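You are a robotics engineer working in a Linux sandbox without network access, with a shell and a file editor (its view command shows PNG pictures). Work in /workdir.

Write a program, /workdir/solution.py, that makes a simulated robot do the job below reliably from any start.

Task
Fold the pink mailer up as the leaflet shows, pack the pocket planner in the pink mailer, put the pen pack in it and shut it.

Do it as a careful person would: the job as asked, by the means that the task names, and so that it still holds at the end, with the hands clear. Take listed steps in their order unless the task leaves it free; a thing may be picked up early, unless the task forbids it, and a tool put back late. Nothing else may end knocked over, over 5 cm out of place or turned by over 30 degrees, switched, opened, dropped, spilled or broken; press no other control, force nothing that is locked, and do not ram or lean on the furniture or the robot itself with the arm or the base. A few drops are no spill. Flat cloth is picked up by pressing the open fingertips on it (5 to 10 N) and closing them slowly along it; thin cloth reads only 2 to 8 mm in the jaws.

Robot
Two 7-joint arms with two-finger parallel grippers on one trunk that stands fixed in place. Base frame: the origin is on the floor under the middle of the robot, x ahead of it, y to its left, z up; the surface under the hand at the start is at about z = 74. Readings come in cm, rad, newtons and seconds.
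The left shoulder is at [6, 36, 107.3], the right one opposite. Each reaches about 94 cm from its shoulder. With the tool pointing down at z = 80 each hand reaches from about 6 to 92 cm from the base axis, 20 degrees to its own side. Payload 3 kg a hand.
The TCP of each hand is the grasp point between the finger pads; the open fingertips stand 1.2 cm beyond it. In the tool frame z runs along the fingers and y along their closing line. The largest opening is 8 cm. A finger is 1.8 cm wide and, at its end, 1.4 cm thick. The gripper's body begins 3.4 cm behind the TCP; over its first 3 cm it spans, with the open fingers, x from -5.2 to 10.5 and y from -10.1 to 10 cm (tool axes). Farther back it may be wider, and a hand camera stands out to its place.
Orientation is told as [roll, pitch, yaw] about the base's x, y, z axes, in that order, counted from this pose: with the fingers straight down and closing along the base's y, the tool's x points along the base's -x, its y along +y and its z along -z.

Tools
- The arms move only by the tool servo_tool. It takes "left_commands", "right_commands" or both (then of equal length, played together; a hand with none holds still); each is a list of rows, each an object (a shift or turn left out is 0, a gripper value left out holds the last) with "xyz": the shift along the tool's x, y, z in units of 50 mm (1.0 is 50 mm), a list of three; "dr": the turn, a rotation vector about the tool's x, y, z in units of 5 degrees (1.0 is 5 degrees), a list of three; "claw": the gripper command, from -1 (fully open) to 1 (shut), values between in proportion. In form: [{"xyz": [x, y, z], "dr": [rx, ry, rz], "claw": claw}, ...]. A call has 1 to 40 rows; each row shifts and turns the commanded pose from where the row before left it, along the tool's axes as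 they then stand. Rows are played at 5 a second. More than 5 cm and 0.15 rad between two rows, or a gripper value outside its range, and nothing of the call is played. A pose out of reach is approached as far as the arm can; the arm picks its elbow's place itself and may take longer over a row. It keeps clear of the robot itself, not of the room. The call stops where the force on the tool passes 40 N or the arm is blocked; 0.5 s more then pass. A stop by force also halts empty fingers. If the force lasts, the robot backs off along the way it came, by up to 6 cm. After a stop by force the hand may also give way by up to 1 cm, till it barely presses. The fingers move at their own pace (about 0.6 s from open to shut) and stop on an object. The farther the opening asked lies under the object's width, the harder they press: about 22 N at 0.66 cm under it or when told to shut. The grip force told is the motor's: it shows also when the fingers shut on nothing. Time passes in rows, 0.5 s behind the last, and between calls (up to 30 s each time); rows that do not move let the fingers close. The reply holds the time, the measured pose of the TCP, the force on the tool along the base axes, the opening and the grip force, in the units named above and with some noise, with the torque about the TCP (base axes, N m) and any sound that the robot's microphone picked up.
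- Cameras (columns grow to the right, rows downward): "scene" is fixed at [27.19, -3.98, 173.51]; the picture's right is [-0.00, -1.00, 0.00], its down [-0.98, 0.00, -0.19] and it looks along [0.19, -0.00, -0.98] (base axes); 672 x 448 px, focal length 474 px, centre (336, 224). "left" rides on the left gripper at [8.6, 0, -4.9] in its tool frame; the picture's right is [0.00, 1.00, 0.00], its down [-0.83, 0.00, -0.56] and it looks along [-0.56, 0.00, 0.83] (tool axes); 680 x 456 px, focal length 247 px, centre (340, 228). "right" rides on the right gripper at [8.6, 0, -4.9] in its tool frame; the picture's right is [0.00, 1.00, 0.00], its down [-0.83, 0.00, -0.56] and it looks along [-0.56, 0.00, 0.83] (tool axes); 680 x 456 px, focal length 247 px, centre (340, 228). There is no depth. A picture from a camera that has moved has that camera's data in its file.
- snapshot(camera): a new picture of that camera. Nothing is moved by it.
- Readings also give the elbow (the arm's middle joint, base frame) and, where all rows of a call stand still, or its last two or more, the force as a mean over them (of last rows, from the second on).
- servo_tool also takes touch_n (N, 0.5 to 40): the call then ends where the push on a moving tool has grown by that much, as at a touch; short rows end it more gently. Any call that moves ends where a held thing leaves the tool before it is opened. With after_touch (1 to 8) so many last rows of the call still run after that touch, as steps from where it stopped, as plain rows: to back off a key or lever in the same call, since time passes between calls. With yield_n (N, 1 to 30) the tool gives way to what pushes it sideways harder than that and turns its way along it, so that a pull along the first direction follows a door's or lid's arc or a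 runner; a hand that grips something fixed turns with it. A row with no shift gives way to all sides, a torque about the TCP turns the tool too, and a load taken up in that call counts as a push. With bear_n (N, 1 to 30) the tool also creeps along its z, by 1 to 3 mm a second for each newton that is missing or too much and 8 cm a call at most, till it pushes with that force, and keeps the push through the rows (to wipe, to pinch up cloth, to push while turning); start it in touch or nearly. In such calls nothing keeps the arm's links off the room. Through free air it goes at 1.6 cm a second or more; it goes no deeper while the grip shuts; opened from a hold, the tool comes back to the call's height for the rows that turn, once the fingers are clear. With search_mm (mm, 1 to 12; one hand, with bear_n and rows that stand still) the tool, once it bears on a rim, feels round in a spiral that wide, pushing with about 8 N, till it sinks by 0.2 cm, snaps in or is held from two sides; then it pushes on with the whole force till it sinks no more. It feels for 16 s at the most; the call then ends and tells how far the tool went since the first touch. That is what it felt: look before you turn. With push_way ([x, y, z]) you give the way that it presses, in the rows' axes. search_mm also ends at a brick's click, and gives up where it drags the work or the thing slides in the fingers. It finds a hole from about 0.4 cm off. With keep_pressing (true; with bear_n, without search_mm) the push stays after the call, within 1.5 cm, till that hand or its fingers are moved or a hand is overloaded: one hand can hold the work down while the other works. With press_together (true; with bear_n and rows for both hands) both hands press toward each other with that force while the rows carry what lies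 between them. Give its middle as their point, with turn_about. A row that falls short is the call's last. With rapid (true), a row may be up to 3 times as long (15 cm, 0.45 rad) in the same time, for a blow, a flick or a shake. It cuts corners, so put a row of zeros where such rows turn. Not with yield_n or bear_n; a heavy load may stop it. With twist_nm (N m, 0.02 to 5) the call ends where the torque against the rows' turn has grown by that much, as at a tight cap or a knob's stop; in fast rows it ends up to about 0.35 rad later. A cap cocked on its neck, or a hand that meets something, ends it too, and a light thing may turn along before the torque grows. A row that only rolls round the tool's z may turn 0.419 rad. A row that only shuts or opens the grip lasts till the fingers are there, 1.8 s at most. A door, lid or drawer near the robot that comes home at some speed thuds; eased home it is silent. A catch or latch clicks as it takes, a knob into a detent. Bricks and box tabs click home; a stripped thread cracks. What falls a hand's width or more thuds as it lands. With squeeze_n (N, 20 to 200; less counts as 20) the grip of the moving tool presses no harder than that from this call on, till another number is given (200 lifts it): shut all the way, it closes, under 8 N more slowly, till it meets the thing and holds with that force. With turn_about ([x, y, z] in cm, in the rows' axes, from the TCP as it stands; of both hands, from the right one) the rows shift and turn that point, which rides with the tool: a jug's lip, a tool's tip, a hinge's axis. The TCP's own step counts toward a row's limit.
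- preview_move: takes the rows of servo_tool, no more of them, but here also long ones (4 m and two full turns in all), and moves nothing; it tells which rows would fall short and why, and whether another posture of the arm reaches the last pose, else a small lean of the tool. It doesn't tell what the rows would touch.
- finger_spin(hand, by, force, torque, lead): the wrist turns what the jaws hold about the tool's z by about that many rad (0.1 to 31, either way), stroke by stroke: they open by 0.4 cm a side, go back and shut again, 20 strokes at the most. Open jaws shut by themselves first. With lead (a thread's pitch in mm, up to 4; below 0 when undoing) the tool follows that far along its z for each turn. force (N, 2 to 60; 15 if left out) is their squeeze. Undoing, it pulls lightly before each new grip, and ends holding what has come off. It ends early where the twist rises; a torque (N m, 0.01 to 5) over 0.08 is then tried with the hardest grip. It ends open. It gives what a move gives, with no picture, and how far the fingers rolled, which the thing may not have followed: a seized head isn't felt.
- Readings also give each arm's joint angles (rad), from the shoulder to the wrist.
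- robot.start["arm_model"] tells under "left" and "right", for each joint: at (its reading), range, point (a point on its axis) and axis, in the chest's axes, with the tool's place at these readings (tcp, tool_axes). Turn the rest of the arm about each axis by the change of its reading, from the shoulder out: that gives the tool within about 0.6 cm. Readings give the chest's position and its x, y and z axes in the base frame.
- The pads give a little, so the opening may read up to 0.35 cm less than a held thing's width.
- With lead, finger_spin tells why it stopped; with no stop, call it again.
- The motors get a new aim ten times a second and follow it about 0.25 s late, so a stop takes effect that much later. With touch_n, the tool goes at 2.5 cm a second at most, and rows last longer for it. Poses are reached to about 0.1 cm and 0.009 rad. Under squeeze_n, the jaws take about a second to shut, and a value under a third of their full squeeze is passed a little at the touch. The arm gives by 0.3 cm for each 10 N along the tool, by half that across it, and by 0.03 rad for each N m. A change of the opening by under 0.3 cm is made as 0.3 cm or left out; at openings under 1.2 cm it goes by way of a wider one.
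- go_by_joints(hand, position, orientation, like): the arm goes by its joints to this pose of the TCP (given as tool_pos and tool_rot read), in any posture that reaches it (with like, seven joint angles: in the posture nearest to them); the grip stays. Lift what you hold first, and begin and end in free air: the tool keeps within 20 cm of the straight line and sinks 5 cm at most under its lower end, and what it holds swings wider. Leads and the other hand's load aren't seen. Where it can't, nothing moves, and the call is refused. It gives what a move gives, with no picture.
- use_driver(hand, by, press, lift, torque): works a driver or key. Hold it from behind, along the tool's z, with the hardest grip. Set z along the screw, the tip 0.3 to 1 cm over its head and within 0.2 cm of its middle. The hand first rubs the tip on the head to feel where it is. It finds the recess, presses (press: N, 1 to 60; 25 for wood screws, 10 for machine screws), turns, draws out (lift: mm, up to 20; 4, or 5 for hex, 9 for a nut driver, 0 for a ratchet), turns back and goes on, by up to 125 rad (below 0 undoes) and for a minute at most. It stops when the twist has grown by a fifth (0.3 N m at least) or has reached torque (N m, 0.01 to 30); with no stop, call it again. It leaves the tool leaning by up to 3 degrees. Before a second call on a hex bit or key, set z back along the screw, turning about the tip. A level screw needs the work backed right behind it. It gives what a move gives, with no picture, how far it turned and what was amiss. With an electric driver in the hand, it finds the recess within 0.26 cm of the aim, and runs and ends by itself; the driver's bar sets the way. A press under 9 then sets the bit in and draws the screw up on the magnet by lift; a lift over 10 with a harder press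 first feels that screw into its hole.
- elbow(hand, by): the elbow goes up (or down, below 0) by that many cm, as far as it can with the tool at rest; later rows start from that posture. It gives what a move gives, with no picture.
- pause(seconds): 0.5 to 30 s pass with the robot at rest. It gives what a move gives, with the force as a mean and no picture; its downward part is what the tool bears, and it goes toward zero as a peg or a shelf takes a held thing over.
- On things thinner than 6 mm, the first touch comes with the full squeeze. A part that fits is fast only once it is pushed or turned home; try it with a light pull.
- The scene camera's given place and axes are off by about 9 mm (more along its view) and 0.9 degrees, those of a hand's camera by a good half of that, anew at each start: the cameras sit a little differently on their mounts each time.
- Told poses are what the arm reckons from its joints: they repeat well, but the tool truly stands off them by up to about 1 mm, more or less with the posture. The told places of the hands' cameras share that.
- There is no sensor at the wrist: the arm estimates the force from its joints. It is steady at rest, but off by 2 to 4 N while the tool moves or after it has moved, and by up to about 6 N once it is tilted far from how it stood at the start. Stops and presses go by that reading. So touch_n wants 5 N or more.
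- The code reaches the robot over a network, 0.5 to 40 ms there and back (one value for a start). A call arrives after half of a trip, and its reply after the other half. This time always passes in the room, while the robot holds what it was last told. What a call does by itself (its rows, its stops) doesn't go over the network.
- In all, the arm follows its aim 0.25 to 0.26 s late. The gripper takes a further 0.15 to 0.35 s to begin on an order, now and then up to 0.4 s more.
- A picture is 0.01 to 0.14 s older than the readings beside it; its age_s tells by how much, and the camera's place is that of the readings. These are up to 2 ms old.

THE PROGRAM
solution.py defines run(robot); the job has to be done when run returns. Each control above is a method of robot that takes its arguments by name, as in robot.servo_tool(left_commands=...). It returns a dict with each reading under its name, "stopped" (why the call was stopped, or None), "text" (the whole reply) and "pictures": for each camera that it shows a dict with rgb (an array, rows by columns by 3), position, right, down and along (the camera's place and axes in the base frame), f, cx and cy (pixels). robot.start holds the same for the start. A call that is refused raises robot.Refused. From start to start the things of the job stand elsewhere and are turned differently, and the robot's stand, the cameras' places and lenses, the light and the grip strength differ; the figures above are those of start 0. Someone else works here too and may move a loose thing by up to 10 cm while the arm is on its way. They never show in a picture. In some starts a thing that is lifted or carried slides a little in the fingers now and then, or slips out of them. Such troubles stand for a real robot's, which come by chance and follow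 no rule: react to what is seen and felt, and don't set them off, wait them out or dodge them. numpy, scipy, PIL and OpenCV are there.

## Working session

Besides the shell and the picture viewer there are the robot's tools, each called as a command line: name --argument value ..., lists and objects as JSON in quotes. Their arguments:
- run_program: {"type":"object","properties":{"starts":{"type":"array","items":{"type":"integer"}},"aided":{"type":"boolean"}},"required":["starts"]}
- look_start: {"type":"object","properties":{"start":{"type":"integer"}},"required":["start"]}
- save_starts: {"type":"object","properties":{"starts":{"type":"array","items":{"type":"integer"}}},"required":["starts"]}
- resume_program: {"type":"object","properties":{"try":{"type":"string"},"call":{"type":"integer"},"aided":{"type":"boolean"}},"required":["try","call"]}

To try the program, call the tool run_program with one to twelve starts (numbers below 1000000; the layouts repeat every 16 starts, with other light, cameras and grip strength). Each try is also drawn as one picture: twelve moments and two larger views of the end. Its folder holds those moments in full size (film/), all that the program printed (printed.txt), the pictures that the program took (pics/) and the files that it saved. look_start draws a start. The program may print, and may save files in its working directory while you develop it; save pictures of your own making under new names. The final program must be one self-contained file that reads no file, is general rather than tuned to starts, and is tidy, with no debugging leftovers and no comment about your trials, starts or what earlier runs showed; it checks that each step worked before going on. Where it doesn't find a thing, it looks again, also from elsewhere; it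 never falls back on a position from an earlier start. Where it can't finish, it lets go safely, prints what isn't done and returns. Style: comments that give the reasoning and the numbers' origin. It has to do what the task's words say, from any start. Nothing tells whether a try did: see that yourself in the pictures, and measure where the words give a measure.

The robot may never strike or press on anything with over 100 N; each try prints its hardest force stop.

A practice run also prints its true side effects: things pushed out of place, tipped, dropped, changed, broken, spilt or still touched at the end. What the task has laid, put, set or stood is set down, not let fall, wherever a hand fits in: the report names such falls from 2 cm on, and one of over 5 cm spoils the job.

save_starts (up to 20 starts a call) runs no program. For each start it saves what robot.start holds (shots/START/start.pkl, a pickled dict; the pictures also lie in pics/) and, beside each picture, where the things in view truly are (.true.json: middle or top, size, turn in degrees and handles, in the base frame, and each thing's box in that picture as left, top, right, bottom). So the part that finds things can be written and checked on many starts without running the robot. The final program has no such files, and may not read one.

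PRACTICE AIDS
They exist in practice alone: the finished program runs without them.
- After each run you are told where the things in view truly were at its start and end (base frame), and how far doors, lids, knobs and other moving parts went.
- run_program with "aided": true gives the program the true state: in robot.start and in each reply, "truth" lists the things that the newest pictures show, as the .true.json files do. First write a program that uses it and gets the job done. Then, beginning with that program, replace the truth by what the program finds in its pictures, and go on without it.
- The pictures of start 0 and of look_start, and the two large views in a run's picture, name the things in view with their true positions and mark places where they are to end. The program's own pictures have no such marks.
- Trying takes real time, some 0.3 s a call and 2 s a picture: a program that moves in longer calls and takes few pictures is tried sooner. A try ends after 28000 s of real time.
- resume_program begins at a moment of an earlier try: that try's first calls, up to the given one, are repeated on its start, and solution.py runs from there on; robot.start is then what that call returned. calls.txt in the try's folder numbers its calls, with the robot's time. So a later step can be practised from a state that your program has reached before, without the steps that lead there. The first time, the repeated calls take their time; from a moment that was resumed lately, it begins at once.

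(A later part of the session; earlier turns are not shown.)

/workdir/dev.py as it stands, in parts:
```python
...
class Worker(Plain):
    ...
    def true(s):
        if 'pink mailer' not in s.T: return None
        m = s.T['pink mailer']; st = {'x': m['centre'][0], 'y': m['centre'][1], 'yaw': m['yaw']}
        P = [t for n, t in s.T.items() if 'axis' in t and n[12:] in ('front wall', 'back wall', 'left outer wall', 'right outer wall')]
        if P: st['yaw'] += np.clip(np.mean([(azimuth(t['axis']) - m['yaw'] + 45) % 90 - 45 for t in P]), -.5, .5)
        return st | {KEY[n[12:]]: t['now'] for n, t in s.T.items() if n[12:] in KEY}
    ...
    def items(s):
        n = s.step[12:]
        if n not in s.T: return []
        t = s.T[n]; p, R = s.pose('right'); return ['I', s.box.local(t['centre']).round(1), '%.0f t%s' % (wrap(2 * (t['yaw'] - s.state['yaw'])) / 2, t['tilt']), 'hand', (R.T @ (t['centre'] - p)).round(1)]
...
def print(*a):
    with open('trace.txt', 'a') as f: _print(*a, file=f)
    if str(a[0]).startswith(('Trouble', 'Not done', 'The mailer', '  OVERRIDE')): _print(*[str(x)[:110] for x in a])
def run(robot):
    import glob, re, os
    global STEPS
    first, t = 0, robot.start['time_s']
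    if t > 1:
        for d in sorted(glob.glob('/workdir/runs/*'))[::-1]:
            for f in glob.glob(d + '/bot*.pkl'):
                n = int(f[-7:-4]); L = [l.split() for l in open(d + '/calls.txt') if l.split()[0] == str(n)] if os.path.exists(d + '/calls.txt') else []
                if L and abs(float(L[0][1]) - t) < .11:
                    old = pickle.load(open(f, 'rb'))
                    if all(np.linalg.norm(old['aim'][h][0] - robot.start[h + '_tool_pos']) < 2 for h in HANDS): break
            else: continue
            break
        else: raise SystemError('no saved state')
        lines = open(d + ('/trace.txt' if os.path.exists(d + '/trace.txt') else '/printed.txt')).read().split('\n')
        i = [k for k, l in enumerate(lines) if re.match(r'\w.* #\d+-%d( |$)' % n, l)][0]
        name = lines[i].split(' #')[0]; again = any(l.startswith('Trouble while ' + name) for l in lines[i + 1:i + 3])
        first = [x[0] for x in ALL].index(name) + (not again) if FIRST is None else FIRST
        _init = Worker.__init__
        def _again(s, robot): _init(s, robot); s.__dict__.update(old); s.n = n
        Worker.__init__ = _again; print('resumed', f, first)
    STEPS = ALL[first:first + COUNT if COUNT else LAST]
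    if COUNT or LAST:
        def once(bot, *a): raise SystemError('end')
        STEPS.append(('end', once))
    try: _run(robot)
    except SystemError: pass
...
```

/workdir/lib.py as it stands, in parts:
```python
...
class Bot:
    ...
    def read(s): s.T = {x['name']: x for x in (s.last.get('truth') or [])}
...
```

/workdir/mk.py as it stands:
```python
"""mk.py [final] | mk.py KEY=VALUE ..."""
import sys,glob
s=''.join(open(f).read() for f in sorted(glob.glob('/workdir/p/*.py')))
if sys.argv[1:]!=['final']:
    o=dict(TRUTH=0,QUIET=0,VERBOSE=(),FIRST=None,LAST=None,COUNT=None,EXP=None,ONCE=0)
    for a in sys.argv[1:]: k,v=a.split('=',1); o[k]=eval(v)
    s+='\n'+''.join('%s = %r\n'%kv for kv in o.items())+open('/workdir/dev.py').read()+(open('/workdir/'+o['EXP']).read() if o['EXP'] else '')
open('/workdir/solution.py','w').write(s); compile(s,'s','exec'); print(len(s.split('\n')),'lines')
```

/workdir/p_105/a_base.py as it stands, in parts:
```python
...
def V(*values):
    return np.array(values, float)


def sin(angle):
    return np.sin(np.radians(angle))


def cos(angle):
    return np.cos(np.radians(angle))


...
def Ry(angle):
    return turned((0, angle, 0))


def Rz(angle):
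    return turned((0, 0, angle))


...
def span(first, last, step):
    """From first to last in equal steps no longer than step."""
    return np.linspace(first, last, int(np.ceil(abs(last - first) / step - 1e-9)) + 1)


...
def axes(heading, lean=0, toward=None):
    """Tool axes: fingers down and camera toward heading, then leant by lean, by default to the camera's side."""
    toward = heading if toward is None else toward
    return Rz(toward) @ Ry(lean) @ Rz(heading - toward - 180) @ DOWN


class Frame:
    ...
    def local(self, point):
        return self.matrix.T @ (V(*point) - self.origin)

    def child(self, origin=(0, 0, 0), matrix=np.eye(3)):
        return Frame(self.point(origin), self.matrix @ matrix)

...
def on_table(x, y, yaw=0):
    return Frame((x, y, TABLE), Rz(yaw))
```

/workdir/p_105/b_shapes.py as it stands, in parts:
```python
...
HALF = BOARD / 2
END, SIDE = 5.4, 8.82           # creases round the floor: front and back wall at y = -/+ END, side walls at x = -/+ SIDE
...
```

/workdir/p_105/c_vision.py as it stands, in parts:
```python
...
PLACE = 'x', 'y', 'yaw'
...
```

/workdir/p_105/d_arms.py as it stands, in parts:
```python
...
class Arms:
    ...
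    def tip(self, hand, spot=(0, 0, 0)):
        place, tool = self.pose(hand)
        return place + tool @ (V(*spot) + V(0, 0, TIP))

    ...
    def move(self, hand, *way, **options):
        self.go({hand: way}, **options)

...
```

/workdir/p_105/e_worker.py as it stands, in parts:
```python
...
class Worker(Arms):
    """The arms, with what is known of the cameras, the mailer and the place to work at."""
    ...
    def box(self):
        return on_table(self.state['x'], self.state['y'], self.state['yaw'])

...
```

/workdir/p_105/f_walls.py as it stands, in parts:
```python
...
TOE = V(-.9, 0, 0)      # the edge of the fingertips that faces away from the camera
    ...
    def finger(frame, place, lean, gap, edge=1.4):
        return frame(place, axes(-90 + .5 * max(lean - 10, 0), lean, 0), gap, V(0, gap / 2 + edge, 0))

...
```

```bash
cd /workdir; for s in 120 123 124 128 122 125 126 131; do echo == $s; awk '/^finding/{on=1;next} /^raising the front wall/{if(on){print; exit}} on' runs/105_start$s/trace.txt | tail -12 | cut -c1-150; done
```

```text
== 120
   #97 L[-0.0 -20.2 15.0] F[-1 -2 1] g6.50 R[-0.1 2.4 0.7] F[7 4 25] g6.00 M[0.0 -0.1 0.1] 0 t0 
   #99 L[0.2 -13.1 1.0] F[-1 -2 1] g6.50 R[-0.1 2.6 0.7] F[7 3 25] g6.00 M[0.1 -0.0 0.1] 0 t0 
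   #100 L[0.1 -12.5 0.5] F[-1 -15 5] g6.45 R[-0.1 2.6 0.7] F[7 4 24] g6.00 M[0.0 0.0 0.1] 0 t0 
   #101 L[0.2 -12.4 0.8] F[1 -12 -0] g6.50 R[-0.1 2.6 0.7] F[6 4 24] g6.00 M[0.0 0.0 0.1] 0 t0 F=6
   #102 L[-0.0 -12.1 0.9] F[-2 -15 -0] g6.50 R[-0.1 2.6 0.7] F[5 6 25] g6.00 M[0.0 0.1 0.1] 0 t0 F=10
   #103 L[0.1 -8.9 3.5] F[0 -3 -1] g6.50 R[-0.1 2.7 0.7] F[5 6 25] g5.97 M[0.0 0.1 0.1] 0 t0 F=2
   #104 L[0.0 -3.5 3.6] F[1 -2 -1] g6.50 R[-0.1 2.7 0.7] F[4 5 24] g5.97 M[0.0 0.1 0.1] 0 t0 
   #106 L[-0.0 -14.0 16.0] F[0 -1 0] g6.50 R[-0.1 2.6 0.7] F[3 4 24] g5.97 M[-0.1 0.1 0.1] 0 t0 
   #107 L[-0.1 -14.0 15.9] F[0 -2 1] g6.50 R[0.0 10.0 14.9] F[-1 -1 0] g5.97 M[0.0 0.1 0.1] 0 t0 
   #110 L[-0.1 -14.0 15.9] F[-0 -1 -0] g6.50 R[11.1 52.1 30.0] F[-0 -1 0] g7.97 M[0.0 0.1 0.1] 0 t0 
   #112 L[1.2 -0.6 25.0] F[-1 -2 -1] g8.00 R[11.1 52.1 30.0] F[-1 -1 1] g7.97 M[0.0 0.1 0.1] 0 t0 
raising the front wall #32-113 
== 123
   #85 L[0.1 -20.0 15.1] F[-1 -1 1] g6.48 R[-0.1 2.5 0.6] F[5 9 28] g6.00 M[-0.0 -0.1 0.1] -0 t0 
   #87 L[0.2 -13.0 1.0] F[1 -1 0] g6.48 R[-0.1 2.6 0.6] F[5 9 28] g6.00 M[-0.0 -0.0 0.1] -0 t0 
   #88 L[0.1 -12.6 0.5] F[-1 -13 3] g6.44 R[-0.1 2.6 0.6] F[5 9 27] g6.00 M[-0.1 -0.0 0.1] -0 t0 
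   #89 L[0.1 -12.5 0.8] F[2 -12 -2] g6.44 R[-0.1 2.6 0.6] F[5 9 28] g6.00 M[-0.1 -0.0 0.1] -0 t0 F=6
   #90 L[0.0 -12.2 0.8] F[-1 -16 0] g6.48 R[-0.1 2.6 0.6] F[5 9 28] g6.00 M[-0.1 0.1 0.1] -0 t0 
   #91 L[-0.0 -9.0 3.5] F[-3 -1 1] g6.48 R[-0.1 2.6 0.6] F[4 10 27] g6.00 M[-0.1 0.1 0.1] -0 t0 F=3
   #92 L[-0.0 -3.5 3.6] F[-3 -1 0] g6.48 R[-0.2 2.6 0.6] F[4 9 27] g6.00 M[-0.1 0.1 0.1] -0 t0 
   #94 L[0.0 -14.1 16.0] F[-0 -2 0] g6.48 R[-0.2 2.6 0.6] F[3 8 27] g6.00 M[-0.1 0.1 0.1] -0 t0 
   #95 L[-0.0 -14.1 16.0] F[-1 -1 -1] g6.48 R[0.0 10.0 14.9] F[-2 1 1] g6.00 M[-0.1 0.1 0.2] -0 t0 
   #98 L[-0.0 -14.1 16.0] F[-0 -3 1] g6.48 R[3.3 52.6 30.0] F[-1 1 2] g8.00 M[-0.1 0.1 0.2] -0 t0 
   #100 L[1.5 -0.6 24.9] F[-0 -2 -0] g7.96 R[3.4 52.6 30.0] F[-1 0 1] g8.00 M[-0.1 0.1 0.2] -0 t0 
raising the front wall #33-101 
== 124
   #102 L[0.0 -20.1 15.0] F[-1 0 1] g6.50 R[-0.1 2.4 0.6] F[8 6 26] g5.96 M[-0.1 -0.2 0.1] 0 t0 
   #104 L[0.2 -13.0 1.0] F[-0 0 2] g6.50 R[0.0 2.6 0.6] F[8 7 26] g5.96 M[0.0 -0.1 0.1] 0 t0 
   #105 L[0.2 -12.6 0.5] F[-1 -13 5] g6.47 R[-0.0 2.5 0.6] F[8 7 26] g5.96 M[0.0 -0.1 0.1] 0 t0 
   #106 L[0.2 -12.5 0.8] F[-1 -10 0] g6.50 R[-0.0 2.6 0.6] F[8 7 26] g5.96 M[0.0 -0.0 0.1] 0 t0 F=7
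   #107 L[0.0 -12.2 0.8] F[-1 -13 1] g6.50 R[-0.1 2.6 0.6] F[8 10 27] g5.96 M[-0.1 -0.0 0.1] 0 t0 
   #108 L[-0.0 -8.9 3.6] F[-2 -0 2] g6.50 R[-0.1 2.6 0.6] F[7 9 26] g5.96 M[-0.1 -0.0 0.1] 0 t0 F=3
   #109 L[0.0 -3.4 3.6] F[0 -0 3] g6.50 R[-0.1 2.6 0.6] F[7 8 26] g5.96 M[-0.1 -0.0 0.1] 0 t0 
   #111 L[-0.0 -14.0 16.0] F[-0 0 1] g6.50 R[-0.1 2.5 0.6] F[5 6 25] g5.96 M[-0.1 -0.0 0.1] 0 t0 
   #112 L[-0.1 -14.0 15.9] F[-1 -0 2] g6.50 R[-0.0 10.1 15.1] F[2 1 1] g5.96 M[-0.1 -0.0 0.2] 0 t0 
   #115 L[-0.1 -14.0 15.9] F[-2 -1 1] g6.50 R[10.1 53.4 30.0] F[0 -0 0] g7.95 M[-0.1 -0.0 0.2] 0 t0 
   #117 L[1.2 -0.6 25.0] F[-1 -0 2] g8.01 R[10.1 53.3 30.0] F[0 -0 1] g7.95 M[-0.1 -0.0 0.2] 0 t0 
raising the front wall #32-118 
== 128
   #63 L[-0.0 -20.1 15.1] F[-1 -0 -2] g6.44 R[-0.1 2.4 0.6] F[6 8 26] g5.97 M[-0.0 -0.0 0.1] 0 t0 
   #65 L[0.2 -13.0 1.0] F[-2 -1 -1] g6.44 R[-0.0 2.5 0.6] F[6 7 25] g5.97 M[0.0 0.1 0.1] 0 t0 
   #66 L[0.2 -12.6 0.4] F[-3 -13 4] g6.44 R[-0.1 2.5 0.6] F[6 8 25] g5.97 M[0.0 -0.0 0.1] 0 t0 
   #67 L[0.2 -12.5 0.8] F[-0 -12 -1] g6.44 R[-0.1 2.6 0.6] F[6 8 25] g5.97 M[0.0 0.1 0.1] 0 t0 F=7
   #68 L[0.1 -12.2 0.8] F[-1 -15 -0] g6.47 R[-0.1 2.6 0.6] F[6 9 25] g5.97 M[0.0 0.1 0.1] 0 t0 F=9
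   #69 L[0.0 -8.9 3.6] F[-1 -2 -1] g6.44 R[-0.1 2.6 0.6] F[5 9 25] g5.97 M[-0.1 0.2 0.1] 0 t0 F=3
   #70 L[0.0 -3.5 3.6] F[0 -1 0] g6.44 R[-0.1 2.6 0.6] F[5 8 24] g5.97 M[-0.1 0.1 0.1] 0 t0 
   #72 L[-0.1 -14.0 16.0] F[-0 -0 -1] g6.44 R[-0.1 2.6 0.6] F[5 8 25] g5.97 M[-0.1 0.1 0.1] 0 t0 
   #73 L[-0.1 -14.0 16.0] F[-0 -0 -0] g6.44 R[0.0 10.0 15.0] F[0 1 -0] g5.97 M[-0.1 0.1 0.2] 0 t0 
   #76 L[-0.1 -14.0 16.0] F[-1 -1 -3] g6.44 R[2.0 52.5 30.0] F[1 1 0] g7.99 M[-0.1 0.1 0.2] 0 t0 
   #78 L[1.3 -0.6 24.9] F[0 -0 1] g7.95 R[2.0 52.5 30.0] F[0 1 -1] g7.99 M[-0.1 0.1 0.2] 0 t0 
raising the front wall #32-79 
== 122
   #66 L[-0.0 -20.0 15.0] F[-1 0 2] g6.49 R[-0.0 2.5 0.6] F[4 3 8] g6.01 M[-0.2 -0.0 0.1] 0 t0 
   #67 L[-0.0 -20.0 15.0] F[-1 0 2] g6.49 R[-0.0 2.5 0.6] F[7 3 15] g6.01 M[-0.2 -0.0 0.1] 0 t0 
   #68 L[-0.0 -20.0 15.0] F[-1 0 2] g6.49 R[-0.0 2.5 0.6] F[7 4 22] g6.01 M[-0.2 -0.0 0.1] 0 t0 
   #69 L[-0.0 -20.0 15.0] F[-1 0 2] g6.49 R[-0.0 2.5 0.6] F[8 4 23] g6.01 M[-0.2 -0.0 0.1] 0 t0 
   #70 L[-0.0 -20.0 15.0] F[-1 -0 2] g6.49 R[-0.0 2.4 0.6] F[9 5 25] g6.01 M[-0.2 -0.1 0.1] 0 t0 
   #72 L[0.1 -13.0 0.9] F[-0 -0 2] g6.49 R[-0.0 2.5 0.6] F[10 7 28] g6.01 M[-0.1 -0.1 0.1] 0 t0 
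   #73 L[0.2 -12.6 0.4] F[-1 -15 4] g6.45 R[-0.0 2.5 0.6] F[9 6 27] g6.01 M[-0.2 -0.1 0.1] 0 t0 
   #74 L[0.2 -12.5 0.8] F[1 -14 1] g6.47 R[-0.1 2.5 0.6] F[9 7 27] g6.01 M[-0.2 0.0 0.1] 0 t0 F=7
   #75 L[-0.0 -12.2 0.8] F[-0 -14 0] g6.51 R[-0.1 2.5 0.6] F[9 10 28] g6.01 M[-0.2 0.0 0.1] 0 t0 F=10
  NOTE 76 STOP stopped in row 8 (right hand): the force on the tool passed its limit at 40 N (the reading
   #76 L[-0.1 -12.4 1.8] F[0 -2 1] g6.49 R[-0.2 2.5 0.6] F[1 1 5] g5.98 M[-0.3 0.0 0.1] -1 t0 F=4
raising the front wall #36-76 
== 125
   #80 L[0.1 -20.1 15.0] F[-1 1 0] g6.50 R[-0.1 2.5 0.6] F[6 6 26] g5.99 M[-0.1 -0.2 0.1] -0 t0 
   #82 L[0.1 -13.0 1.0] F[-1 1 1] g6.50 R[-0.1 2.6 0.6] F[6 5 26] g5.99 M[-0.0 -0.1 0.1] -0 t0 
   #83 L[0.2 -12.6 0.5] F[-2 -13 4] g6.47 R[-0.1 2.5 0.6] F[6 6 27] g5.99 M[-0.0 -0.1 0.1] -0 t0 
   #84 L[0.2 -12.5 0.8] F[1 -13 1] g6.50 R[-0.1 2.6 0.6] F[6 6 26] g5.99 M[-0.1 -0.1 0.1] -0 t0 F=6
   #85 L[0.0 -12.2 0.8] F[-3 -15 -0] g6.52 R[-0.1 2.6 0.6] F[6 6 27] g5.99 M[-0.1 -0.0 0.1] -0 t0 
   #86 L[-0.0 -9.1 3.5] F[-1 -5 -0] g6.50 R[-0.1 2.7 0.6] F[5 6 26] g6.02 M[-0.1 -0.0 0.2] -0 t0 F=54
   #87 L[0.0 -3.6 3.6] F[3 -3 3] g6.50 R[-0.2 2.7 0.6] F[5 6 26] g6.02 M[-0.1 -0.0 0.1] -0 t0 F=124
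   #89 L[0.1 -14.0 16.1] F[-1 1 1] g6.50 R[-0.2 2.6 0.6] F[3 5 26] g6.02 M[-0.2 -0.0 0.1] -0 t0 F=70
   #90 L[0.0 -14.0 16.0] F[-1 2 1] g6.50 R[0.1 10.1 15.1] F[-1 -0 0] g5.99 M[-0.1 -0.0 0.2] -0 t0 
   #93 L[0.0 -14.0 16.0] F[-1 0 1] g6.50 R[10.0 52.3 30.0] F[-2 0 -0] g8.01 M[-0.1 -0.0 0.2] -0 t0 
   #95 L[1.2 -0.6 25.0] F[-1 2 1] g8.01 R[10.0 52.3 30.0] F[-0 -0 0] g8.01 M[-0.1 -0.0 0.2] -0 t0 
raising the front wall #32-96 
== 126
   #90 L[0.1 -20.1 15.1] F[0 1 3] g6.49 R[-0.0 2.5 0.5] F[8 6 26] g5.98 M[-0.1 -0.1 0.1] -0 t0 
   #92 L[0.2 -13.0 1.0] F[1 -1 -1] g6.49 R[0.0 2.6 0.5] F[7 5 26] g5.98 M[-0.0 0.1 0.1] -0 t0 
   #93 L[0.2 -12.4 0.5] F[-3 -12 4] g6.47 R[0.0 2.6 0.5] F[8 6 27] g5.98 M[-0.0 0.1 0.1] -0 t0 
   #94 L[0.2 -12.3 0.8] F[-1 -8 -1] g6.47 R[0.0 2.6 0.5] F[7 6 26] g5.98 M[-0.0 0.1 0.1] -0 t0 F=7
   #95 L[0.1 -12.1 0.8] F[-1 -13 2] g6.51 R[0.0 2.6 0.5] F[7 7 27] g5.98 M[-0.0 0.1 0.1] -0 t0 
   #96 L[0.0 -8.9 3.4] F[2 0 4] g6.49 R[-0.0 2.7 0.5] F[8 9 27] g5.98 M[-0.1 0.2 0.1] -1 t0 F=53
   #97 L[0.0 -3.5 3.7] F[-0 1 5] g6.49 R[-0.1 2.7 0.5] F[7 7 27] g5.98 M[-0.1 0.2 0.1] -1 t0 F=121
   #99 L[-0.0 -13.9 15.9] F[-1 1 2] g6.49 R[-0.1 2.6 0.5] F[7 6 27] g5.98 M[-0.1 0.2 0.1] -1 t0 F=68
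   #100 L[-0.1 -14.0 15.9] F[-1 0 2] g6.49 R[0.0 10.0 14.9] F[1 -0 0] g5.98 M[-0.0 0.2 0.2] -0 t0 
   #103 L[-0.1 -14.0 15.9] F[1 3 -1] g6.49 R[5.2 52.9 30.0] F[2 -2 0] g7.99 M[-0.0 0.2 0.2] -0 t0 
   #105 L[1.7 -0.5 24.9] F[1 0 2] g7.99 R[5.2 52.9 30.0] F[1 -2 -0] g7.99 M[-0.0 0.2 0.2] -0 t0 
raising the front wall #37-106 
== 131
   #82 L[0.0 -20.0 15.0] F[0 2 2] g6.50 R[-0.1 2.4 0.5] F[6 6 28] g6.01 M[-0.2 -0.3 0.1] -0 t0 
   #84 L[0.2 -13.1 1.0] F[2 4 2] g6.50 R[0.0 2.6 0.5] F[6 6 29] g6.01 M[-0.1 -0.1 0.1] -0 t0 
   #85 L[0.1 -12.6 0.5] F[2 -11 4] g6.45 R[0.0 2.6 0.5] F[6 6 28] g6.01 M[-0.1 -0.1 0.1] -0 t0 
   #86 L[0.1 -12.5 0.8] F[2 -8 0] g6.48 R[-0.0 2.6 0.5] F[4 4 28] g6.01 M[-0.1 -0.1 0.1] 1 t0 F=6
   #87 L[-0.1 -12.2 0.8] F[-1 -9 -0] g6.52 R[-0.1 2.7 0.6] F[4 5 28] g6.01 M[-0.1 0.0 0.1] -0 t0 
   #88 L[-0.0 -9.1 3.5] F[-1 1 -0] g6.50 R[-0.1 2.7 0.6] F[4 8 28] g6.01 M[-0.1 0.0 0.1] -0 t0 F=54
   #89 L[-0.1 -3.6 3.6] F[-2 1 4] g6.47 R[-0.1 2.7 0.6] F[4 6 28] g6.01 M[-0.1 0.0 0.1] -0 t0 F=123
   #91 L[-0.1 -13.9 15.9] F[-1 5 1] g6.50 R[-0.1 2.7 0.6] F[4 6 28] g6.01 M[-0.1 0.0 0.1] -0 t0 F=69
   #92 L[-0.2 -14.0 15.9] F[-2 5 1] g6.50 R[0.0 10.1 15.0] F[-2 0 1] g6.01 M[-0.1 0.1 0.2] -0 t0 
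   #95 L[-0.1 -14.0 15.9] F[1 4 2] g6.50 R[4.4 52.9 30.1] F[-0 -0 1] g7.99 M[-0.1 0.1 0.2] -0 t0 
   #97 L[1.6 -0.4 24.9] F[0 2 2] g7.99 R[4.3 52.8 30.0] F[-1 0 1] g7.99 M[-0.1 0.1 0.2] -0 t0 
raising the front wall #31-98 
```

```bash
cd /workdir; cat > x6.py <<'E'

_go = Worker.go
def lift_edge(bot):
    hinge, width, bite, gap = bot.box.child((0, -END, 0)), 5.75, .4, 6.5
    pusher, lifter = TOE - V(0, gap / 2 + .7, 0), TOE + V(0, gap / 2 + .7, -.55)
    def at(finger, angle, radius, up, roll, swivel, lean=-12):
        place = V(-finger[1], -radius * cos(angle), radius * sin(angle) + up)
        return hinge(place, Rz(swivel) @ Ry(-roll) @ axes(-90, lean), gap, finger)
    def say():
        t = bot.true(); h = on_table(t['x'], t['y'], t['yaw']).child((0, -END, 0))
        print('      pusher', h.local(bot.tip('left', pusher)), 'lifter tip', h.local(bot.tip('left', lifter + V(0, 0, .55))), 'front %.1f' % t['front'], 'edge', V(-5.75 * cos(t['front']), 5.75 * sin(t['front']) + HALF))
    first, radius, sag = np.degrees(.95 / width), width, 0
    bot.move('left', *[at(pusher, 0, width + .6, up, -4, 6) for up in (3, .5)])
    bot.move('left', at(pusher, 0, width + .6, -.1, -4, 6), at(pusher, 0, width - bite, -.05, -4, 6), step=.25); say()
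    bot.move('left', *[at(pusher, 8 * t, width - bite, 0, 5 * t - 4, 6) for t in (.25, .5, .75, 1)]); say()
    reached = hinge.local(bot.tip('left', pusher))
    radius, sag = np.hypot(*reached[1:]) - bite - .08, (width - bite) * sin(8) - reached[2]
    print('radius', radius, 'sag', sag)
    bot.move('left', *[at(pusher, first, radius, sag, 4, swivel) for swivel in (6, 3, 1, -1)]); say()
    way = []
    for angle in span(first, 55, 2.5):
        fade = np.interp(angle, (30, 50), (1, 0))
        way.append(at(lifter, angle, radius + np.interp(angle, (25, 45), (-.15, .15)), sag * fade, 4 * fade,
                      np.interp(angle, (first, first + 6), (-2, -6)) * fade, np.interp(angle, (20, 55), (-12, 40))))
    for w in way[:12]:
        bot.move('left', w, turn=5.2); say()
    raise SystemError
E
python mk.py TRUTH=2 QUIET=0 "VERBOSE=('',)" ONCE=1 COUNT=1 "EXP='x6.py'"; grep -h "^finding" runs/105_start1{20,22,24,28}/trace.txt | cut -c1-40
```

```text
1606 lines
finding the things #1-31  depth 90.0 18.
finding the things #1-35  depth 100.0 18
finding the things #1-31  depth 87.0 18.
finding the things #1-31  depth 74.0 18.
```

resume_program --try "105_start120" --call 31 --aided true

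```text
start 120: the program ran to its end; ended at 54 s after 9 calls; force stops 0; side effects: none; picture: runs/106_start120/film.png
truly, at the start (base frame, cm): pink mailer middle [53.4, 9.0, 74.1], turned -74.0 degrees; pocket planner middle [50.3, -33.4, 75.2], turned -86.0 degrees; pink mailer inside top [53.8, 9.2, 74.3], turned -74.0 degrees; pen pack middle [60.1, -33.1, 75.2], turned -91.0 degrees; pink mailer back wall middle [61.5, 11.4, 74.1], turned to -0.0 degrees (shut 90.0, open 0.0); pink mailer left back ear middle [58.3, 21.8, 74.1], turned to 0.0 degrees (shut 90.0, open 0.0); pink mailer lid middle [69.3, 13.6, 74.1], turned to -0.0 degrees (shut 90.0, open 0.0); pink mailer left outer wall middle [50.2, 20.4, 74.1], turned to -0.0 degrees (shut 90.0, open 0.0); pink mailer left lid wing middle [66.6, 23.1, 74.1], turned to 0.0 degrees (shut 90.0, open 0.0); pink mailer left wall top middle [49.2, 23.5, 74.1], turned to 0.0 degrees (shut 90.0, open 0.0); pink mailer right back ear middle [64.3, 0.9, 74.1], turned to 0.0 degrees (shut 90.0, open 0.0); pink mailer left inner wall middle [48.4, 26.6, 74.1], turned to 0.0 degrees (shut 90.0, open 0.0); pink mailer front wall middle [45.4, 6.7, 74.1], turned to 0.0 degrees (shut 90.0, open 0.0); pink mailer left front ear middle [42.5, 17.2, 74.1], turned to -0.0 degrees (shut 90.0, open 0.0); pink mailer right lid wing middle [72.1, 4.2, 74.1], turned to 0.0 degrees (shut 90.0, open 0.0); pink mailer tuck flap middle [76.8, 15.8, 74.1], turned to -0.0 degrees (shut 90.0, open 0.0)
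truly, at the end (base frame, cm): pink mailer middle [53.4, 9.0, 74.1], turned -74.0 degrees; pocket planner middle [50.3, -33.4, 75.2], turned -86.0 degrees; pink mailer inside top [53.8, 9.2, 74.3], turned -74.0 degrees; pen pack middle [60.1, -33.1, 75.2], turned -91.0 degrees; pink mailer right front ear middle [48.5, -3.7, 74.1], turned to -0.0 degrees (shut 90.0, open 0.0); pink mailer left lid wing middle [66.6, 23.1, 74.1], turned to 0.0 degrees (shut 90.0, open 0.0); pink mailer right wall top middle [57.6, -5.5, 74.1], turned to 0.0 degrees (shut 90.0, open 0.0); pink mailer right outer wall middle [56.7, -2.3, 74.1], turned to -0.0 degrees (shut 90.0, open 0.0); pink mailer right inner wall middle [58.5, -8.6, 74.1], turned to 0.0 degrees (shut 90.0, open 0.0); pink mailer tuck flap middle [76.8, 15.8, 74.1], turned to -0.0 degrees (shut 90.0, open 0.0); pink mailer lid middle [69.3, 13.6, 74.1], turned to -0.0 degrees (shut 90.0, open 0.0); pink mailer left back ear middle [58.3, 21.8, 74.1], turned to 0.0 degrees (shut 90.0, open 0.0); pink mailer front wall middle [45.4, 6.7, 74.1], turned to 0.0 degrees (shut 90.0, open 0.0); pink mailer right back ear middle [64.3, 0.9, 74.1], turned to 0.0 degrees (shut 90.0, open 0.0); pink mailer back wall middle [61.5, 11.4, 74.1], turned to -0.0 degrees (shut 90.0, open 0.0); pink mailer right lid wing middle [72.1, 4.2, 74.1], turned to 0.0 degrees (shut 90.0, open 0.0)
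truly, parts that move: pink mailer back wall turns from 90 (shut) to 0 (open) degrees: -0 at the start, -0 to -0 on the way, -0 at the end; pink mailer left back ear turns from 90 (shut) to 0 (open) degrees: 0 at the start, 0 to 0 on the way, 0 at the end; pink mailer lid turns from 90 (shut) to 0 (open) degrees: -0 at the start, -0 to -0 on the way, -0 at the end; pink mailer left outer wall turns from 90 (shut) to 0 (open) degrees: -0 at the start, -0 to -0 on the way, -0 at the end; pink mailer left lid wing turns from 90 (shut) to 0 (open) degrees: 0 at the start, 0 to 0 on the way, 0 at the end; pink mailer left wall top turns from 90 (shut) to 0 (open) degrees: 0 at the start, 0 to 0 on the way, 0 at the end; pink mailer right back ear turns from 90 (shut) to 0 (open) degrees: 0 at the start, 0 to 0 on the way, 0 at the end; pink mailer left inner wall turns from 90 (shut) to 0 (open) degrees: 0 at the start, 0 to 0 on the way, 0 at the end
  OVERRIDE 33 False 0.10 [ 7.5   8.95 22.66]
Trouble while raising the front wall: the mailer has moved.
```

```bash
cd /workdir; head -3 runs/106_start120/trace.txt; sed -i "s/ONCE=0)/ONCE=0,FROM='*')/" mk.py; sed -i "s#glob.glob('/workdir/runs/\*')#glob.glob('/workdir/runs/' + FROM)#" dev.py; python mk.py TRUTH=2 QUIET=0 "VERBOSE=('',)" ONCE=1 COUNT=1 "EXP='x6.py'" "FROM='105_start120'"
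```

```text
resumed /workdir/runs/105_start131/bot030.pkl 1
  look 33 False [ 7.5   8.95 22.66]
  OVERRIDE 33 False 0.10 [ 7.5   8.95 22.66]
1607 lines
```

resume_program --try "105_start120" --call 31 --aided true

```text
start 120: the program ran to its end; ended at 146 s after 66 calls; force stops 0; side effects: order box is still touched; picture: runs/107_start120/film.png
truly, at the start (base frame, cm): pink mailer middle [53.4, 9.0, 74.1], turned -74.0 degrees; pocket planner middle [50.3, -33.4, 75.2], turned -86.0 degrees; pink mailer inside top [53.8, 9.2, 74.3], turned -74.0 degrees; pen pack middle [60.1, -33.1, 75.2], turned -91.0 degrees; pink mailer back wall middle [61.5, 11.4, 74.1], turned to -0.0 degrees (shut 90.0, open 0.0); pink mailer left back ear middle [58.3, 21.8, 74.1], turned to 0.0 degrees (shut 90.0, open 0.0); pink mailer lid middle [69.3, 13.6, 74.1], turned to -0.0 degrees (shut 90.0, open 0.0); pink mailer left outer wall middle [50.2, 20.4, 74.1], turned to -0.0 degrees (shut 90.0, open 0.0); pink mailer left lid wing middle [66.6, 23.1, 74.1], turned to 0.0 degrees (shut 90.0, open 0.0); pink mailer left wall top middle [49.2, 23.5, 74.1], turned to 0.0 degrees (shut 90.0, open 0.0); pink mailer right back ear middle [64.3, 0.9, 74.1], turned to 0.0 degrees (shut 90.0, open 0.0); pink mailer left inner wall middle [48.4, 26.6, 74.1], turned to 0.0 degrees (shut 90.0, open 0.0); pink mailer front wall middle [45.4, 6.7, 74.1], turned to 0.0 degrees (shut 90.0, open 0.0); pink mailer left front ear middle [42.5, 17.2, 74.1], turned to -0.0 degrees (shut 90.0, open 0.0); pink mailer right lid wing middle [72.1, 4.2, 74.1], turned to 0.0 degrees (shut 90.0, open 0.0); pink mailer tuck flap middle [76.8, 15.8, 74.1], turned to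 -0.0 degrees (shut 90.0, open 0.0)
truly, at the end (base frame, cm): pink mailer middle [56.0, 21.9, 74.1], turned -178.0 degrees; pink mailer inside top [56.0, 21.5, 74.3], turned -178.0 degrees; pen pack middle [60.1, -33.1, 75.2], turned -91.0 degrees; pink mailer front wall middle [55.7, 30.2, 74.3], turned to 3.7 degrees (shut 90.0, open 0.0); pink mailer back wall middle [56.3, 13.5, 74.2], turned to 0.1 degrees (shut 90.0, open 0.0); pink mailer left front ear middle [66.6, 30.4, 74.3], turned to -0.0 degrees (shut 90.0, open 0.0); pink mailer right front ear middle [44.9, 29.7, 74.3], turned to 0.1 degrees (shut 90.0, open 0.0); pink mailer left back ear middle [67.1, 14.0, 74.2], turned to 0.0 degrees (shut 90.0, open 0.0); pink mailer right back ear middle [45.4, 13.3, 74.2], turned to 0.1 degrees (shut 90.0, open 0.0); pink mailer left outer wall middle [67.8, 22.3, 74.2], turned to 0.0 degrees (shut 90.0, open 0.0); pink mailer right outer wall middle [44.2, 21.5, 74.1], turned to 0.0 degrees (shut 90.0, open 0.0); pink mailer lid middle [56.5, 5.3, 74.2], turned to 0.0 degrees (shut 90.0, open 0.0); pink mailer left wall top middle [71.1, 22.4, 74.2], turned to 0.2 degrees (shut 90.0, open 0.0); pink mailer right wall top middle [40.9, 21.4, 74.2], turned to 0.0 degrees (shut 90.0, open 0.0); pink mailer left lid wing middle [66.4, 5.6, 74.2], turned to 0.0 degrees (shut 90.0, open 0.0); pink mailer right lid wing middle [46.7, 5.0, 74.2], turned to 0.0 degrees (shut 90.0, open 0.0)
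truly, parts that move: pink mailer back wall turns from 90 (shut) to 0 (open) degrees: -0 at the start, -0 to 0.1 on the way, 0.1 at the end; pink mailer left back ear turns from 90 (shut) to 0 (open) degrees: 0 at the start, 0 to 0 on the way, 0 at the end; pink mailer lid turns from 90 (shut) to 0 (open) degrees: -0 at the start, -0 to -0 on the way, 0 at the end; pink mailer left outer wall turns from 90 (shut) to 0 (open) degrees: -0 at the start, -0 to -0 on the way, 0 at the end; pink mailer left lid wing turns from 90 (shut) to 0 (open) degrees: 0 at the start, 0 to 0 on the way, 0 at the end; pink mailer left wall top turns from 90 (shut) to 0 (open) degrees: 0 at the start, 0 to 0.2 on the way, 0.2 at the end; pink mailer right back ear turns from 90 (shut) to 0 (open) degrees: 0 at the start, 0 to 0.1 on the way, 0.1 at the end; pink mailer left inner wall turns from 90 (shut) to 0 (open) degrees: 0 at the start, 0 to 0 on the way, -0 at the end
```

```bash
cd /workdir; tail -38 runs/107_start120/trace.txt | cut -c1-150
```

```text
   #76 L[-0.1 -20.2 15.1] F[-0 -1 1] g6.45 R[0.0 2.5 1.4] F[0 -0 0] g6.00 M[0.0 -0.0 0.2] -0 t0 
   #77 L[-0.1 -20.1 15.1] F[-0 -1 1] g6.45 R[-0.1 2.4 0.7] F[2 1 9] g6.00 M[0.0 -0.1 0.1] -0 t0 
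   #78 L[-0.0 -20.1 15.1] F[-0 -0 1] g6.45 R[-0.1 2.4 0.7] F[6 5 18] g6.00 M[0.0 -0.1 0.1] -0 t0 
   #79 L[-0.0 -20.1 15.1] F[-0 -1 1] g6.45 R[-0.1 2.4 0.7] F[7 6 22] g6.00 M[0.0 -0.1 0.1] -0 t0 
   #80 L[-0.0 -20.1 15.1] F[0 -1 1] g6.45 R[-0.1 2.4 0.7] F[8 7 26] g6.00 M[-0.1 -0.1 0.1] -0 t0 
   #82 L[0.2 -13.0 0.9] F[-0 -1 1] g6.45 R[-0.0 2.5 0.7] F[8 6 26] g6.00 M[0.0 0.0 0.1] -0 t0 
   #83 L[0.2 -12.5 0.5] F[-1 -16 7] g6.45 R[-0.0 2.5 0.7] F[8 6 25] g6.00 M[0.0 0.0 0.1] -0 t0 
      pusher [ 3.95 -5.92  0.02] lifter tip [-3.91 -6.62  0.5 ] front 0.3 edge [-5.75  0.18]
   #84 L[0.2 -12.5 0.6] F[-0 -13 -1] g6.45 R[-0.1 2.6 0.7] F[8 8 26] g6.00 M[0.0 0.0 0.1] -0 t0 F=6
      pusher [ 4.01 -5.84  0.53] lifter tip [-3.86 -6.54  0.39] front 5.5 edge [-5.72  0.7 ]
radius 5.365577054631928 sag 0.21607692872820106
   #85 L[0.0 -12.1 0.9] F[0 -16 0] g6.47 R[-0.1 2.6 0.7] F[7 8 25] g6.00 M[0.0 0.0 0.1] -0 t0 F=9
      pusher [ 3.89 -5.89  0.96] lifter tip [-3.99 -5.86  0.38] front 9.4 edge [-5.67  1.08]
   #86 L[-0.0 -12.2 0.9] F[-2 -14 -1] g6.50 R[-0.1 2.6 0.7] F[7 8 25] g6.00 M[0.0 0.0 0.1] -0 t0 
      pusher [ 4.   -5.95  0.98] lifter tip [-3.88 -5.9   0.39] front 9.4 edge [-5.67  1.08]
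   #87 L[-0.0 -12.3 1.0] F[-0 -12 -1] g6.47 R[-0.1 2.6 0.7] F[7 8 25] g6.00 M[0.0 0.0 0.1] -0 t0 
      pusher [ 3.99 -6.14  1.09] lifter tip [-3.88 -5.86  0.49] front 10.7 edge [-5.65  1.21]
   #88 L[-0.1 -12.3 1.2] F[-3 -11 -1] g6.50 R[-0.1 2.6 0.7] F[7 8 25] g6.00 M[0.0 0.0 0.1] -0 t0 F=13
      pusher [ 3.98 -6.33  1.3 ] lifter tip [-3.89 -5.83  0.74] front 13.2 edge [-5.6   1.46]
   #89 L[-0.1 -12.3 1.5] F[-3 -12 -2] g6.47 R[-0.1 2.6 0.7] F[7 8 25] g6.00 M[0.0 0.0 0.1] -0 t0 
      pusher [ 3.96 -6.36  1.58] lifter tip [-3.9  -5.76  0.99] front 15.7 edge [-5.54  1.7 ]
   #90 L[-0.1 -12.3 1.7] F[-2 -11 -2] g6.47 R[-0.1 2.6 0.7] F[6 7 25] g6.00 M[0.0 0.0 0.1] -0 t0 F=18
      pusher [ 3.95 -6.32  1.77] lifter tip [-3.91 -5.72  1.18] front 17.6 edge [-5.48  1.88]
   #91 L[-0.1 -11.7 1.9] F[-1 -2 0] g6.45 R[-0.1 2.6 0.6] F[6 7 25] g6.00 M[-0.1 0.0 0.1] -0 t0 F=4
      pusher [ 4.05 -5.76  2.03] lifter tip [-3.8  -5.01  1.5 ] front 3.7 edge [-5.74  0.52]
   #92 L[-0.1 -11.6 2.1] F[0 -0 -0] g6.45 R[-0.1 2.6 0.7] F[6 7 25] g6.00 M[-0.1 0.0 0.1] -0 t0 
      pusher [ 4.04 -5.69  2.29] lifter tip [-3.8  -4.89  1.75] front 3.7 edge [-5.74  0.52]
   #93 L[-0.1 -11.4 2.3] F[-0 -1 -1] g6.45 R[-0.1 2.6 0.7] F[6 8 25] g6.00 M[-0.1 0.0 0.1] -0 t0 
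      pusher [ 4.07 -5.48  2.49] lifter tip [-3.77 -4.68  1.95] front 3.7 edge [-5.74  0.52]
   #94 L[-0.1 -11.3 2.4] F[-0 -1 -0] g6.45 R[-0.1 2.6 0.7] F[6 6 24] g6.00 M[-0.1 0.0 0.1] -0 t0 
      pusher [ 4.07 -5.44  2.68] lifter tip [-3.78 -4.64  2.15] front 3.7 edge [-5.74  0.52]
   #95 L[-0.0 -11.2 2.6] F[-1 -1 0] g6.45 R[-0.1 2.6 0.7] F[6 9 25] g6.00 M[-0.1 0.0 0.1] -0 t0 
      pusher [ 4.12 -5.34  2.89] lifter tip [-3.72 -4.59  2.37] front 3.7 edge [-5.74  0.52]
   #96 L[-0.0 -11.0 2.6] F[-1 -2 -1] g6.45 R[-0.1 2.6 0.7] F[6 7 24] g6.00 M[-0.1 0.0 0.1] -0 t0 
      pusher [ 4.1  -5.02  2.93] lifter tip [-3.76 -4.38  2.51] front 3.7 edge [-5.74  0.52]
   #97 L[-0.0 -10.8 2.7] F[-0 -2 -1] g6.45 R[-0.1 2.6 0.7] F[6 7 25] g6.00 M[-0.1 0.0 0.1] -0 t0 
      pusher [ 4.11 -4.78  3.09] lifter tip [-3.76 -4.23  2.74] front 3.7 edge [-5.74  0.52]
raising the front wall #32-97 
```

```bash
cd /workdir; python - <<'E'
s=open('x6.py').read()
s=s.replace("np.interp(angle, (20, 55), (-12, 40))","np.interp(angle, (first + 2, 20, 35), (-12, 20, 40))").replace("way[:12]","way")
open('x6.py','w').write(s)
E
python mk.py TRUTH=2 QUIET=0 "VERBOSE=('',)" ONCE=1 COUNT=1 "EXP='x6.py'" "FROM='105_start120'"
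```

```text
1607 lines
```

resume_program --try "105_start120" --call 31 --aided true

```text
start 120: the program ran to its end; ended at 149 s after 74 calls; force stops 0; side effects: order box is still touched; picture: runs/108_start120/film.png
truly, at the start (base frame, cm): pink mailer middle [53.4, 9.0, 74.1], turned -74.0 degrees; pocket planner middle [50.3, -33.4, 75.2], turned -86.0 degrees; pink mailer inside top [53.8, 9.2, 74.3], turned -74.0 degrees; pen pack middle [60.1, -33.1, 75.2], turned -91.0 degrees; pink mailer back wall middle [61.5, 11.4, 74.1], turned to -0.0 degrees (shut 90.0, open 0.0); pink mailer left back ear middle [58.3, 21.8, 74.1], turned to 0.0 degrees (shut 90.0, open 0.0); pink mailer lid middle [69.3, 13.6, 74.1], turned to -0.0 degrees (shut 90.0, open 0.0); pink mailer left outer wall middle [50.2, 20.4, 74.1], turned to -0.0 degrees (shut 90.0, open 0.0); pink mailer left lid wing middle [66.6, 23.1, 74.1], turned to 0.0 degrees (shut 90.0, open 0.0); pink mailer left wall top middle [49.2, 23.5, 74.1], turned to 0.0 degrees (shut 90.0, open 0.0); pink mailer right back ear middle [64.3, 0.9, 74.1], turned to 0.0 degrees (shut 90.0, open 0.0); pink mailer left inner wall middle [48.4, 26.6, 74.1], turned to 0.0 degrees (shut 90.0, open 0.0); pink mailer front wall middle [45.4, 6.7, 74.1], turned to 0.0 degrees (shut 90.0, open 0.0); pink mailer left front ear middle [42.5, 17.2, 74.1], turned to -0.0 degrees (shut 90.0, open 0.0); pink mailer right lid wing middle [72.1, 4.2, 74.1], turned to 0.0 degrees (shut 90.0, open 0.0); pink mailer tuck flap middle [76.8, 15.8, 74.1], turned to -0.0 degrees (shut 90.0, open 0.0)
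truly, at the end (base frame, cm): pink mailer middle [54.8, 22.2, 74.1], turned -178.0 degrees; pocket planner middle [50.3, -33.4, 75.2], turned -86.0 degrees; pink mailer inside top [54.8, 21.8, 74.3], turned -178.0 degrees; pen pack middle [60.1, -33.1, 75.2], turned -91.0 degrees; pink mailer front wall middle [54.5, 30.5, 74.1], turned to -0.0 degrees (shut 90.0, open 0.0); pink mailer back wall middle [55.1, 13.8, 74.2], turned to 0.1 degrees (shut 90.0, open 0.0); pink mailer right front ear middle [43.7, 30.0, 74.2], turned to 0.2 degrees (shut 90.0, open 0.0); pink mailer left front ear middle [65.4, 30.7, 74.2], turned to 0.2 degrees (shut 90.0, open 0.0); pink mailer left back ear middle [66.0, 14.3, 74.2], turned to 0.3 degrees (shut 90.0, open 0.0); pink mailer right back ear middle [44.3, 13.6, 74.2], turned to 0.1 degrees (shut 90.0, open 0.0); pink mailer left outer wall middle [66.6, 22.6, 74.2], turned to 0.2 degrees (shut 90.0, open 0.0); pink mailer right outer wall middle [43.0, 21.7, 74.2], turned to 0.1 degrees (shut 90.0, open 0.0); pink mailer lid middle [55.4, 5.6, 74.2], turned to -0.0 degrees (shut 90.0, open 0.0); pink mailer left wall top middle [69.9, 22.7, 74.2], turned to -0.0 degrees (shut 90.0, open 0.0); pink mailer right wall top middle [39.7, 21.6, 74.2], turned to 0.0 degrees (shut 90.0, open 0.0); pink mailer left lid wing middle [65.3, 5.9, 74.2], turned to 0.5 degrees (shut 90.0, open 0.0)
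truly, parts that move: pink mailer back wall turns from 90 (shut) to 0 (open) degrees: -0 at the start, -0 to 0.1 on the way, 0.1 at the end; pink mailer left back ear turns from 90 (shut) to 0 (open) degrees: 0 at the start, 0 to 0.3 on the way, 0.3 at the end; pink mailer lid turns from 90 (shut) to 0 (open) degrees: -0 at the start, -0 to -0 on the way, -0 at the end; pink mailer left outer wall turns from 90 (shut) to 0 (open) degrees: -0 at the start, -0 to 0.2 on the way, 0.2 at the end; pink mailer left lid wing turns from 90 (shut) to 0 (open) degrees: 0 at the start, 0 to 0.6 on the way, 0.5 at the end; pink mailer left wall top turns from 90 (shut) to 0 (open) degrees: 0 at the start, 0 to 0 on the way, -0 at the end; pink mailer right back ear turns from 90 (shut) to 0 (open) degrees: 0 at the start, 0 to 0.1 on the way, 0.1 at the end; pink mailer left inner wall turns from 90 (shut) to 0 (open) degrees: 0 at the start, 0 to 0 on the way, 0 at the end
```

```bash
cd /workdir; tail -46 runs/108_start120/trace.txt | paste - - | sed 's/L\[[^]]*\]//; s/R\[.*t0//; s/pusher \[[^]]*\]//' | cut -c1-150
```

```text
   #84  F[1 -13 -1] g6.45  F=7	       lifter tip [-3.95 -6.53  0.53] front 6.6 edge [-5.71  0.81]
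radius 5.365556091429938 sag 0.0773490112768529	   #85  F[-1 -13 1] g6.47  
       lifter tip [-3.92 -5.92  0.3 ] front 8.8 edge [-5.68  1.02]	   #86  F[-2 -11 1] g6.50  F=9
       lifter tip [-3.93 -5.9   0.34] front 9.2 edge [-5.68  1.06]	   #87  F[-4 -12 -2] g6.50  
       lifter tip [-3.95 -5.85  0.55] front 11.0 edge [-5.64  1.24]	   #88  F[-3 -12 -2] g6.47  
       lifter tip [-3.85 -5.77  0.78] front 8.1 edge [-5.69  0.96]	   #89  F[0 -2 1] g6.45  F=-0
       lifter tip [-3.7  -5.19  0.96] front -0.0 edge [-5.75  0.14]	   #90  F[0 -1 -1] g6.45  
       lifter tip [-3.72 -5.03  1.26] front -0.0 edge [-5.75  0.14]	   #91  F[-1 -0 -2] g6.45  
       lifter tip [-3.75 -4.83  1.42] front -0.0 edge [-5.75  0.14]	   #92  F[0 -0 -1] g6.45  
       lifter tip [-3.67 -4.8   1.64] front -0.0 edge [-5.75  0.14]	   #93  F[-0 -1 -1] g6.45  
       lifter tip [-3.78 -4.68  1.86] front -0.0 edge [-5.75  0.14]	   #94  F[0 -1 -2] g6.45  
       lifter tip [-3.7  -4.57  2.08] front -0.0 edge [-5.75  0.14]	   #95  F[1 -1 -1] g6.45  
       lifter tip [-3.79 -4.44  2.29] front -0.0 edge [-5.75  0.14]	   #96  F[1 1 -2] g6.45  
       lifter tip [-3.65 -4.33  2.5 ] front -0.0 edge [-5.75  0.14]	   #97  F[1 -1 -2] g6.45  
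       lifter tip [-3.75 -4.2   2.82] front -0.0 edge [-5.75  0.14]	   #98  F[0 -2 -0] g6.45  
       lifter tip [-3.75 -4.18  2.89] front -0.0 edge [-5.75  0.14]	   #99  F[-0 -2 -1] g6.45  
       lifter tip [-3.71 -4.03  3.12] front -0.0 edge [-5.75  0.14]	   #100  F[1 -2 -1] g6.45  
       lifter tip [-3.79 -3.93  3.29] front -0.0 edge [-5.75  0.14]	   #101  F[1 -1 -1] g6.45  
       lifter tip [-3.79 -3.76  3.47] front -0.0 edge [-5.75  0.14]	   #102  F[0 -1 -2] g6.45  
       lifter tip [-3.87 -3.43  3.63] front -0.0 edge [-5.75  0.14]	   #103  F[1 -2 -1] g6.45  
       lifter tip [-3.93 -3.27  3.77] front -0.0 edge [-5.75  0.14]	   #104  F[0 -2 -0] g6.45  
       lifter tip [-3.9  -3.07  3.83] front -0.0 edge [-5.75  0.14]	   #105  F[1 -2 -0] g6.45  
       lifter tip [-3.86 -2.88  4.01] front -0.0 edge [-5.75  0.14]	raising the front wall #32-105 
```

```bash
cd /workdir; cat > x6.py <<'E'

def lift_edge(bot):
    global VERBOSE
    VERBOSE = ()
    t = bot.true(); bot.state.update({k: t[k] for k in PLACE})
    for name, o in dict(A={}, B=dict(press=.1), C=dict(press=-.4), D=dict(sw=-3), E=dict(depth=.8), F=dict(depth=.3), G=dict(sw=-11), H=dict(roll2=0), I=dict(roll2=-4), J=dict(depth=1.0)).items():
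        trial(bot, name, **o)
    raise SystemError
def trial(bot, name, press=-.15, sw=-6, depth=.55, roll2=None):
    t = bot.true(); bot.state.update({k: t[k] for k in PLACE})
    hinge, width, bite, gap = bot.box.child((0, -END, 0)), 5.75, .4, 6.5
    pusher, lifter = TOE - V(0, gap / 2 + .7, 0), TOE + V(0, gap / 2 + .7, -depth)
    roll = np.degrees(depth / 7.9); roll2 = roll if roll2 is None else roll2
    def at(finger, angle, radius, up, roll, swivel, lean=-12):
        place = V(-finger[1], -radius * cos(angle), radius * sin(angle) + up)
        return hinge(place, Rz(swivel) @ Ry(-roll) @ axes(-90, lean), gap, finger)
    out = []
    def say():
        t = bot.true(); h = on_table(t['x'], t['y'], t['yaw']).child((0, -END, 0))
        out.append('%.1f/%.2f/%.0f' % (t['front'], 5.75 * sin(t['front']) + HALF - h.local(bot.tip('left', lifter + V(0, 0, depth)))[2], -(h.matrix.T @ bot.reading['left_wrist_force'])[1]))
    first, radius, sag = np.degrees(max(.95, .4 + depth) / width), width, 0
    bot.move('left', *[at(pusher, 0, width + .6, up, -4, 6) for up in (3, .5)])
    bot.move('left', at(pusher, 0, width + .6, -.1, -4, 6), at(pusher, 0, width - bite, -.05, -4, 6), step=.25)
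    bot.move('left', *[at(pusher, 8 * t, width - bite, 0, 5 * t - 4, 6) for t in (.25, .5, .75, 1)])
    reached = hinge.local(bot.tip('left', pusher))
    radius, sag = np.hypot(*reached[1:]) - bite - .08, (width - bite) * sin(8) - reached[2]
    bot.move('left', at(pusher, first, radius, sag, 1, 6), *[at(pusher, first, radius, sag, roll, swivel) for swivel in (6, 3, 1, -1)]); say()
    top = max(12, first)
    bot.move('left', at(lifter, first, radius + press, sag, roll, -2), at(lifter, first, radius + press, sag, roll, sw), at(lifter, top, radius + press, sag, roll2, sw), loose=True); say()
    for lean in (-6, 0, 6, 12):
        bot.move('left', at(lifter, top, radius + press, sag, roll2, sw, lean), loose=True); say()
    print(name, *out)
    bot.move('left', at(lifter, top, radius + 2, sag, roll2, sw, 0), at(lifter, top, radius + 2, 4, roll2, sw, 0))
E
python mk.py TRUTH=2 QUIET=0 "VERBOSE=('',)" ONCE=1 COUNT=1 "EXP='x6.py'" "FROM='105_start120'"
```

```text
1613 lines
```

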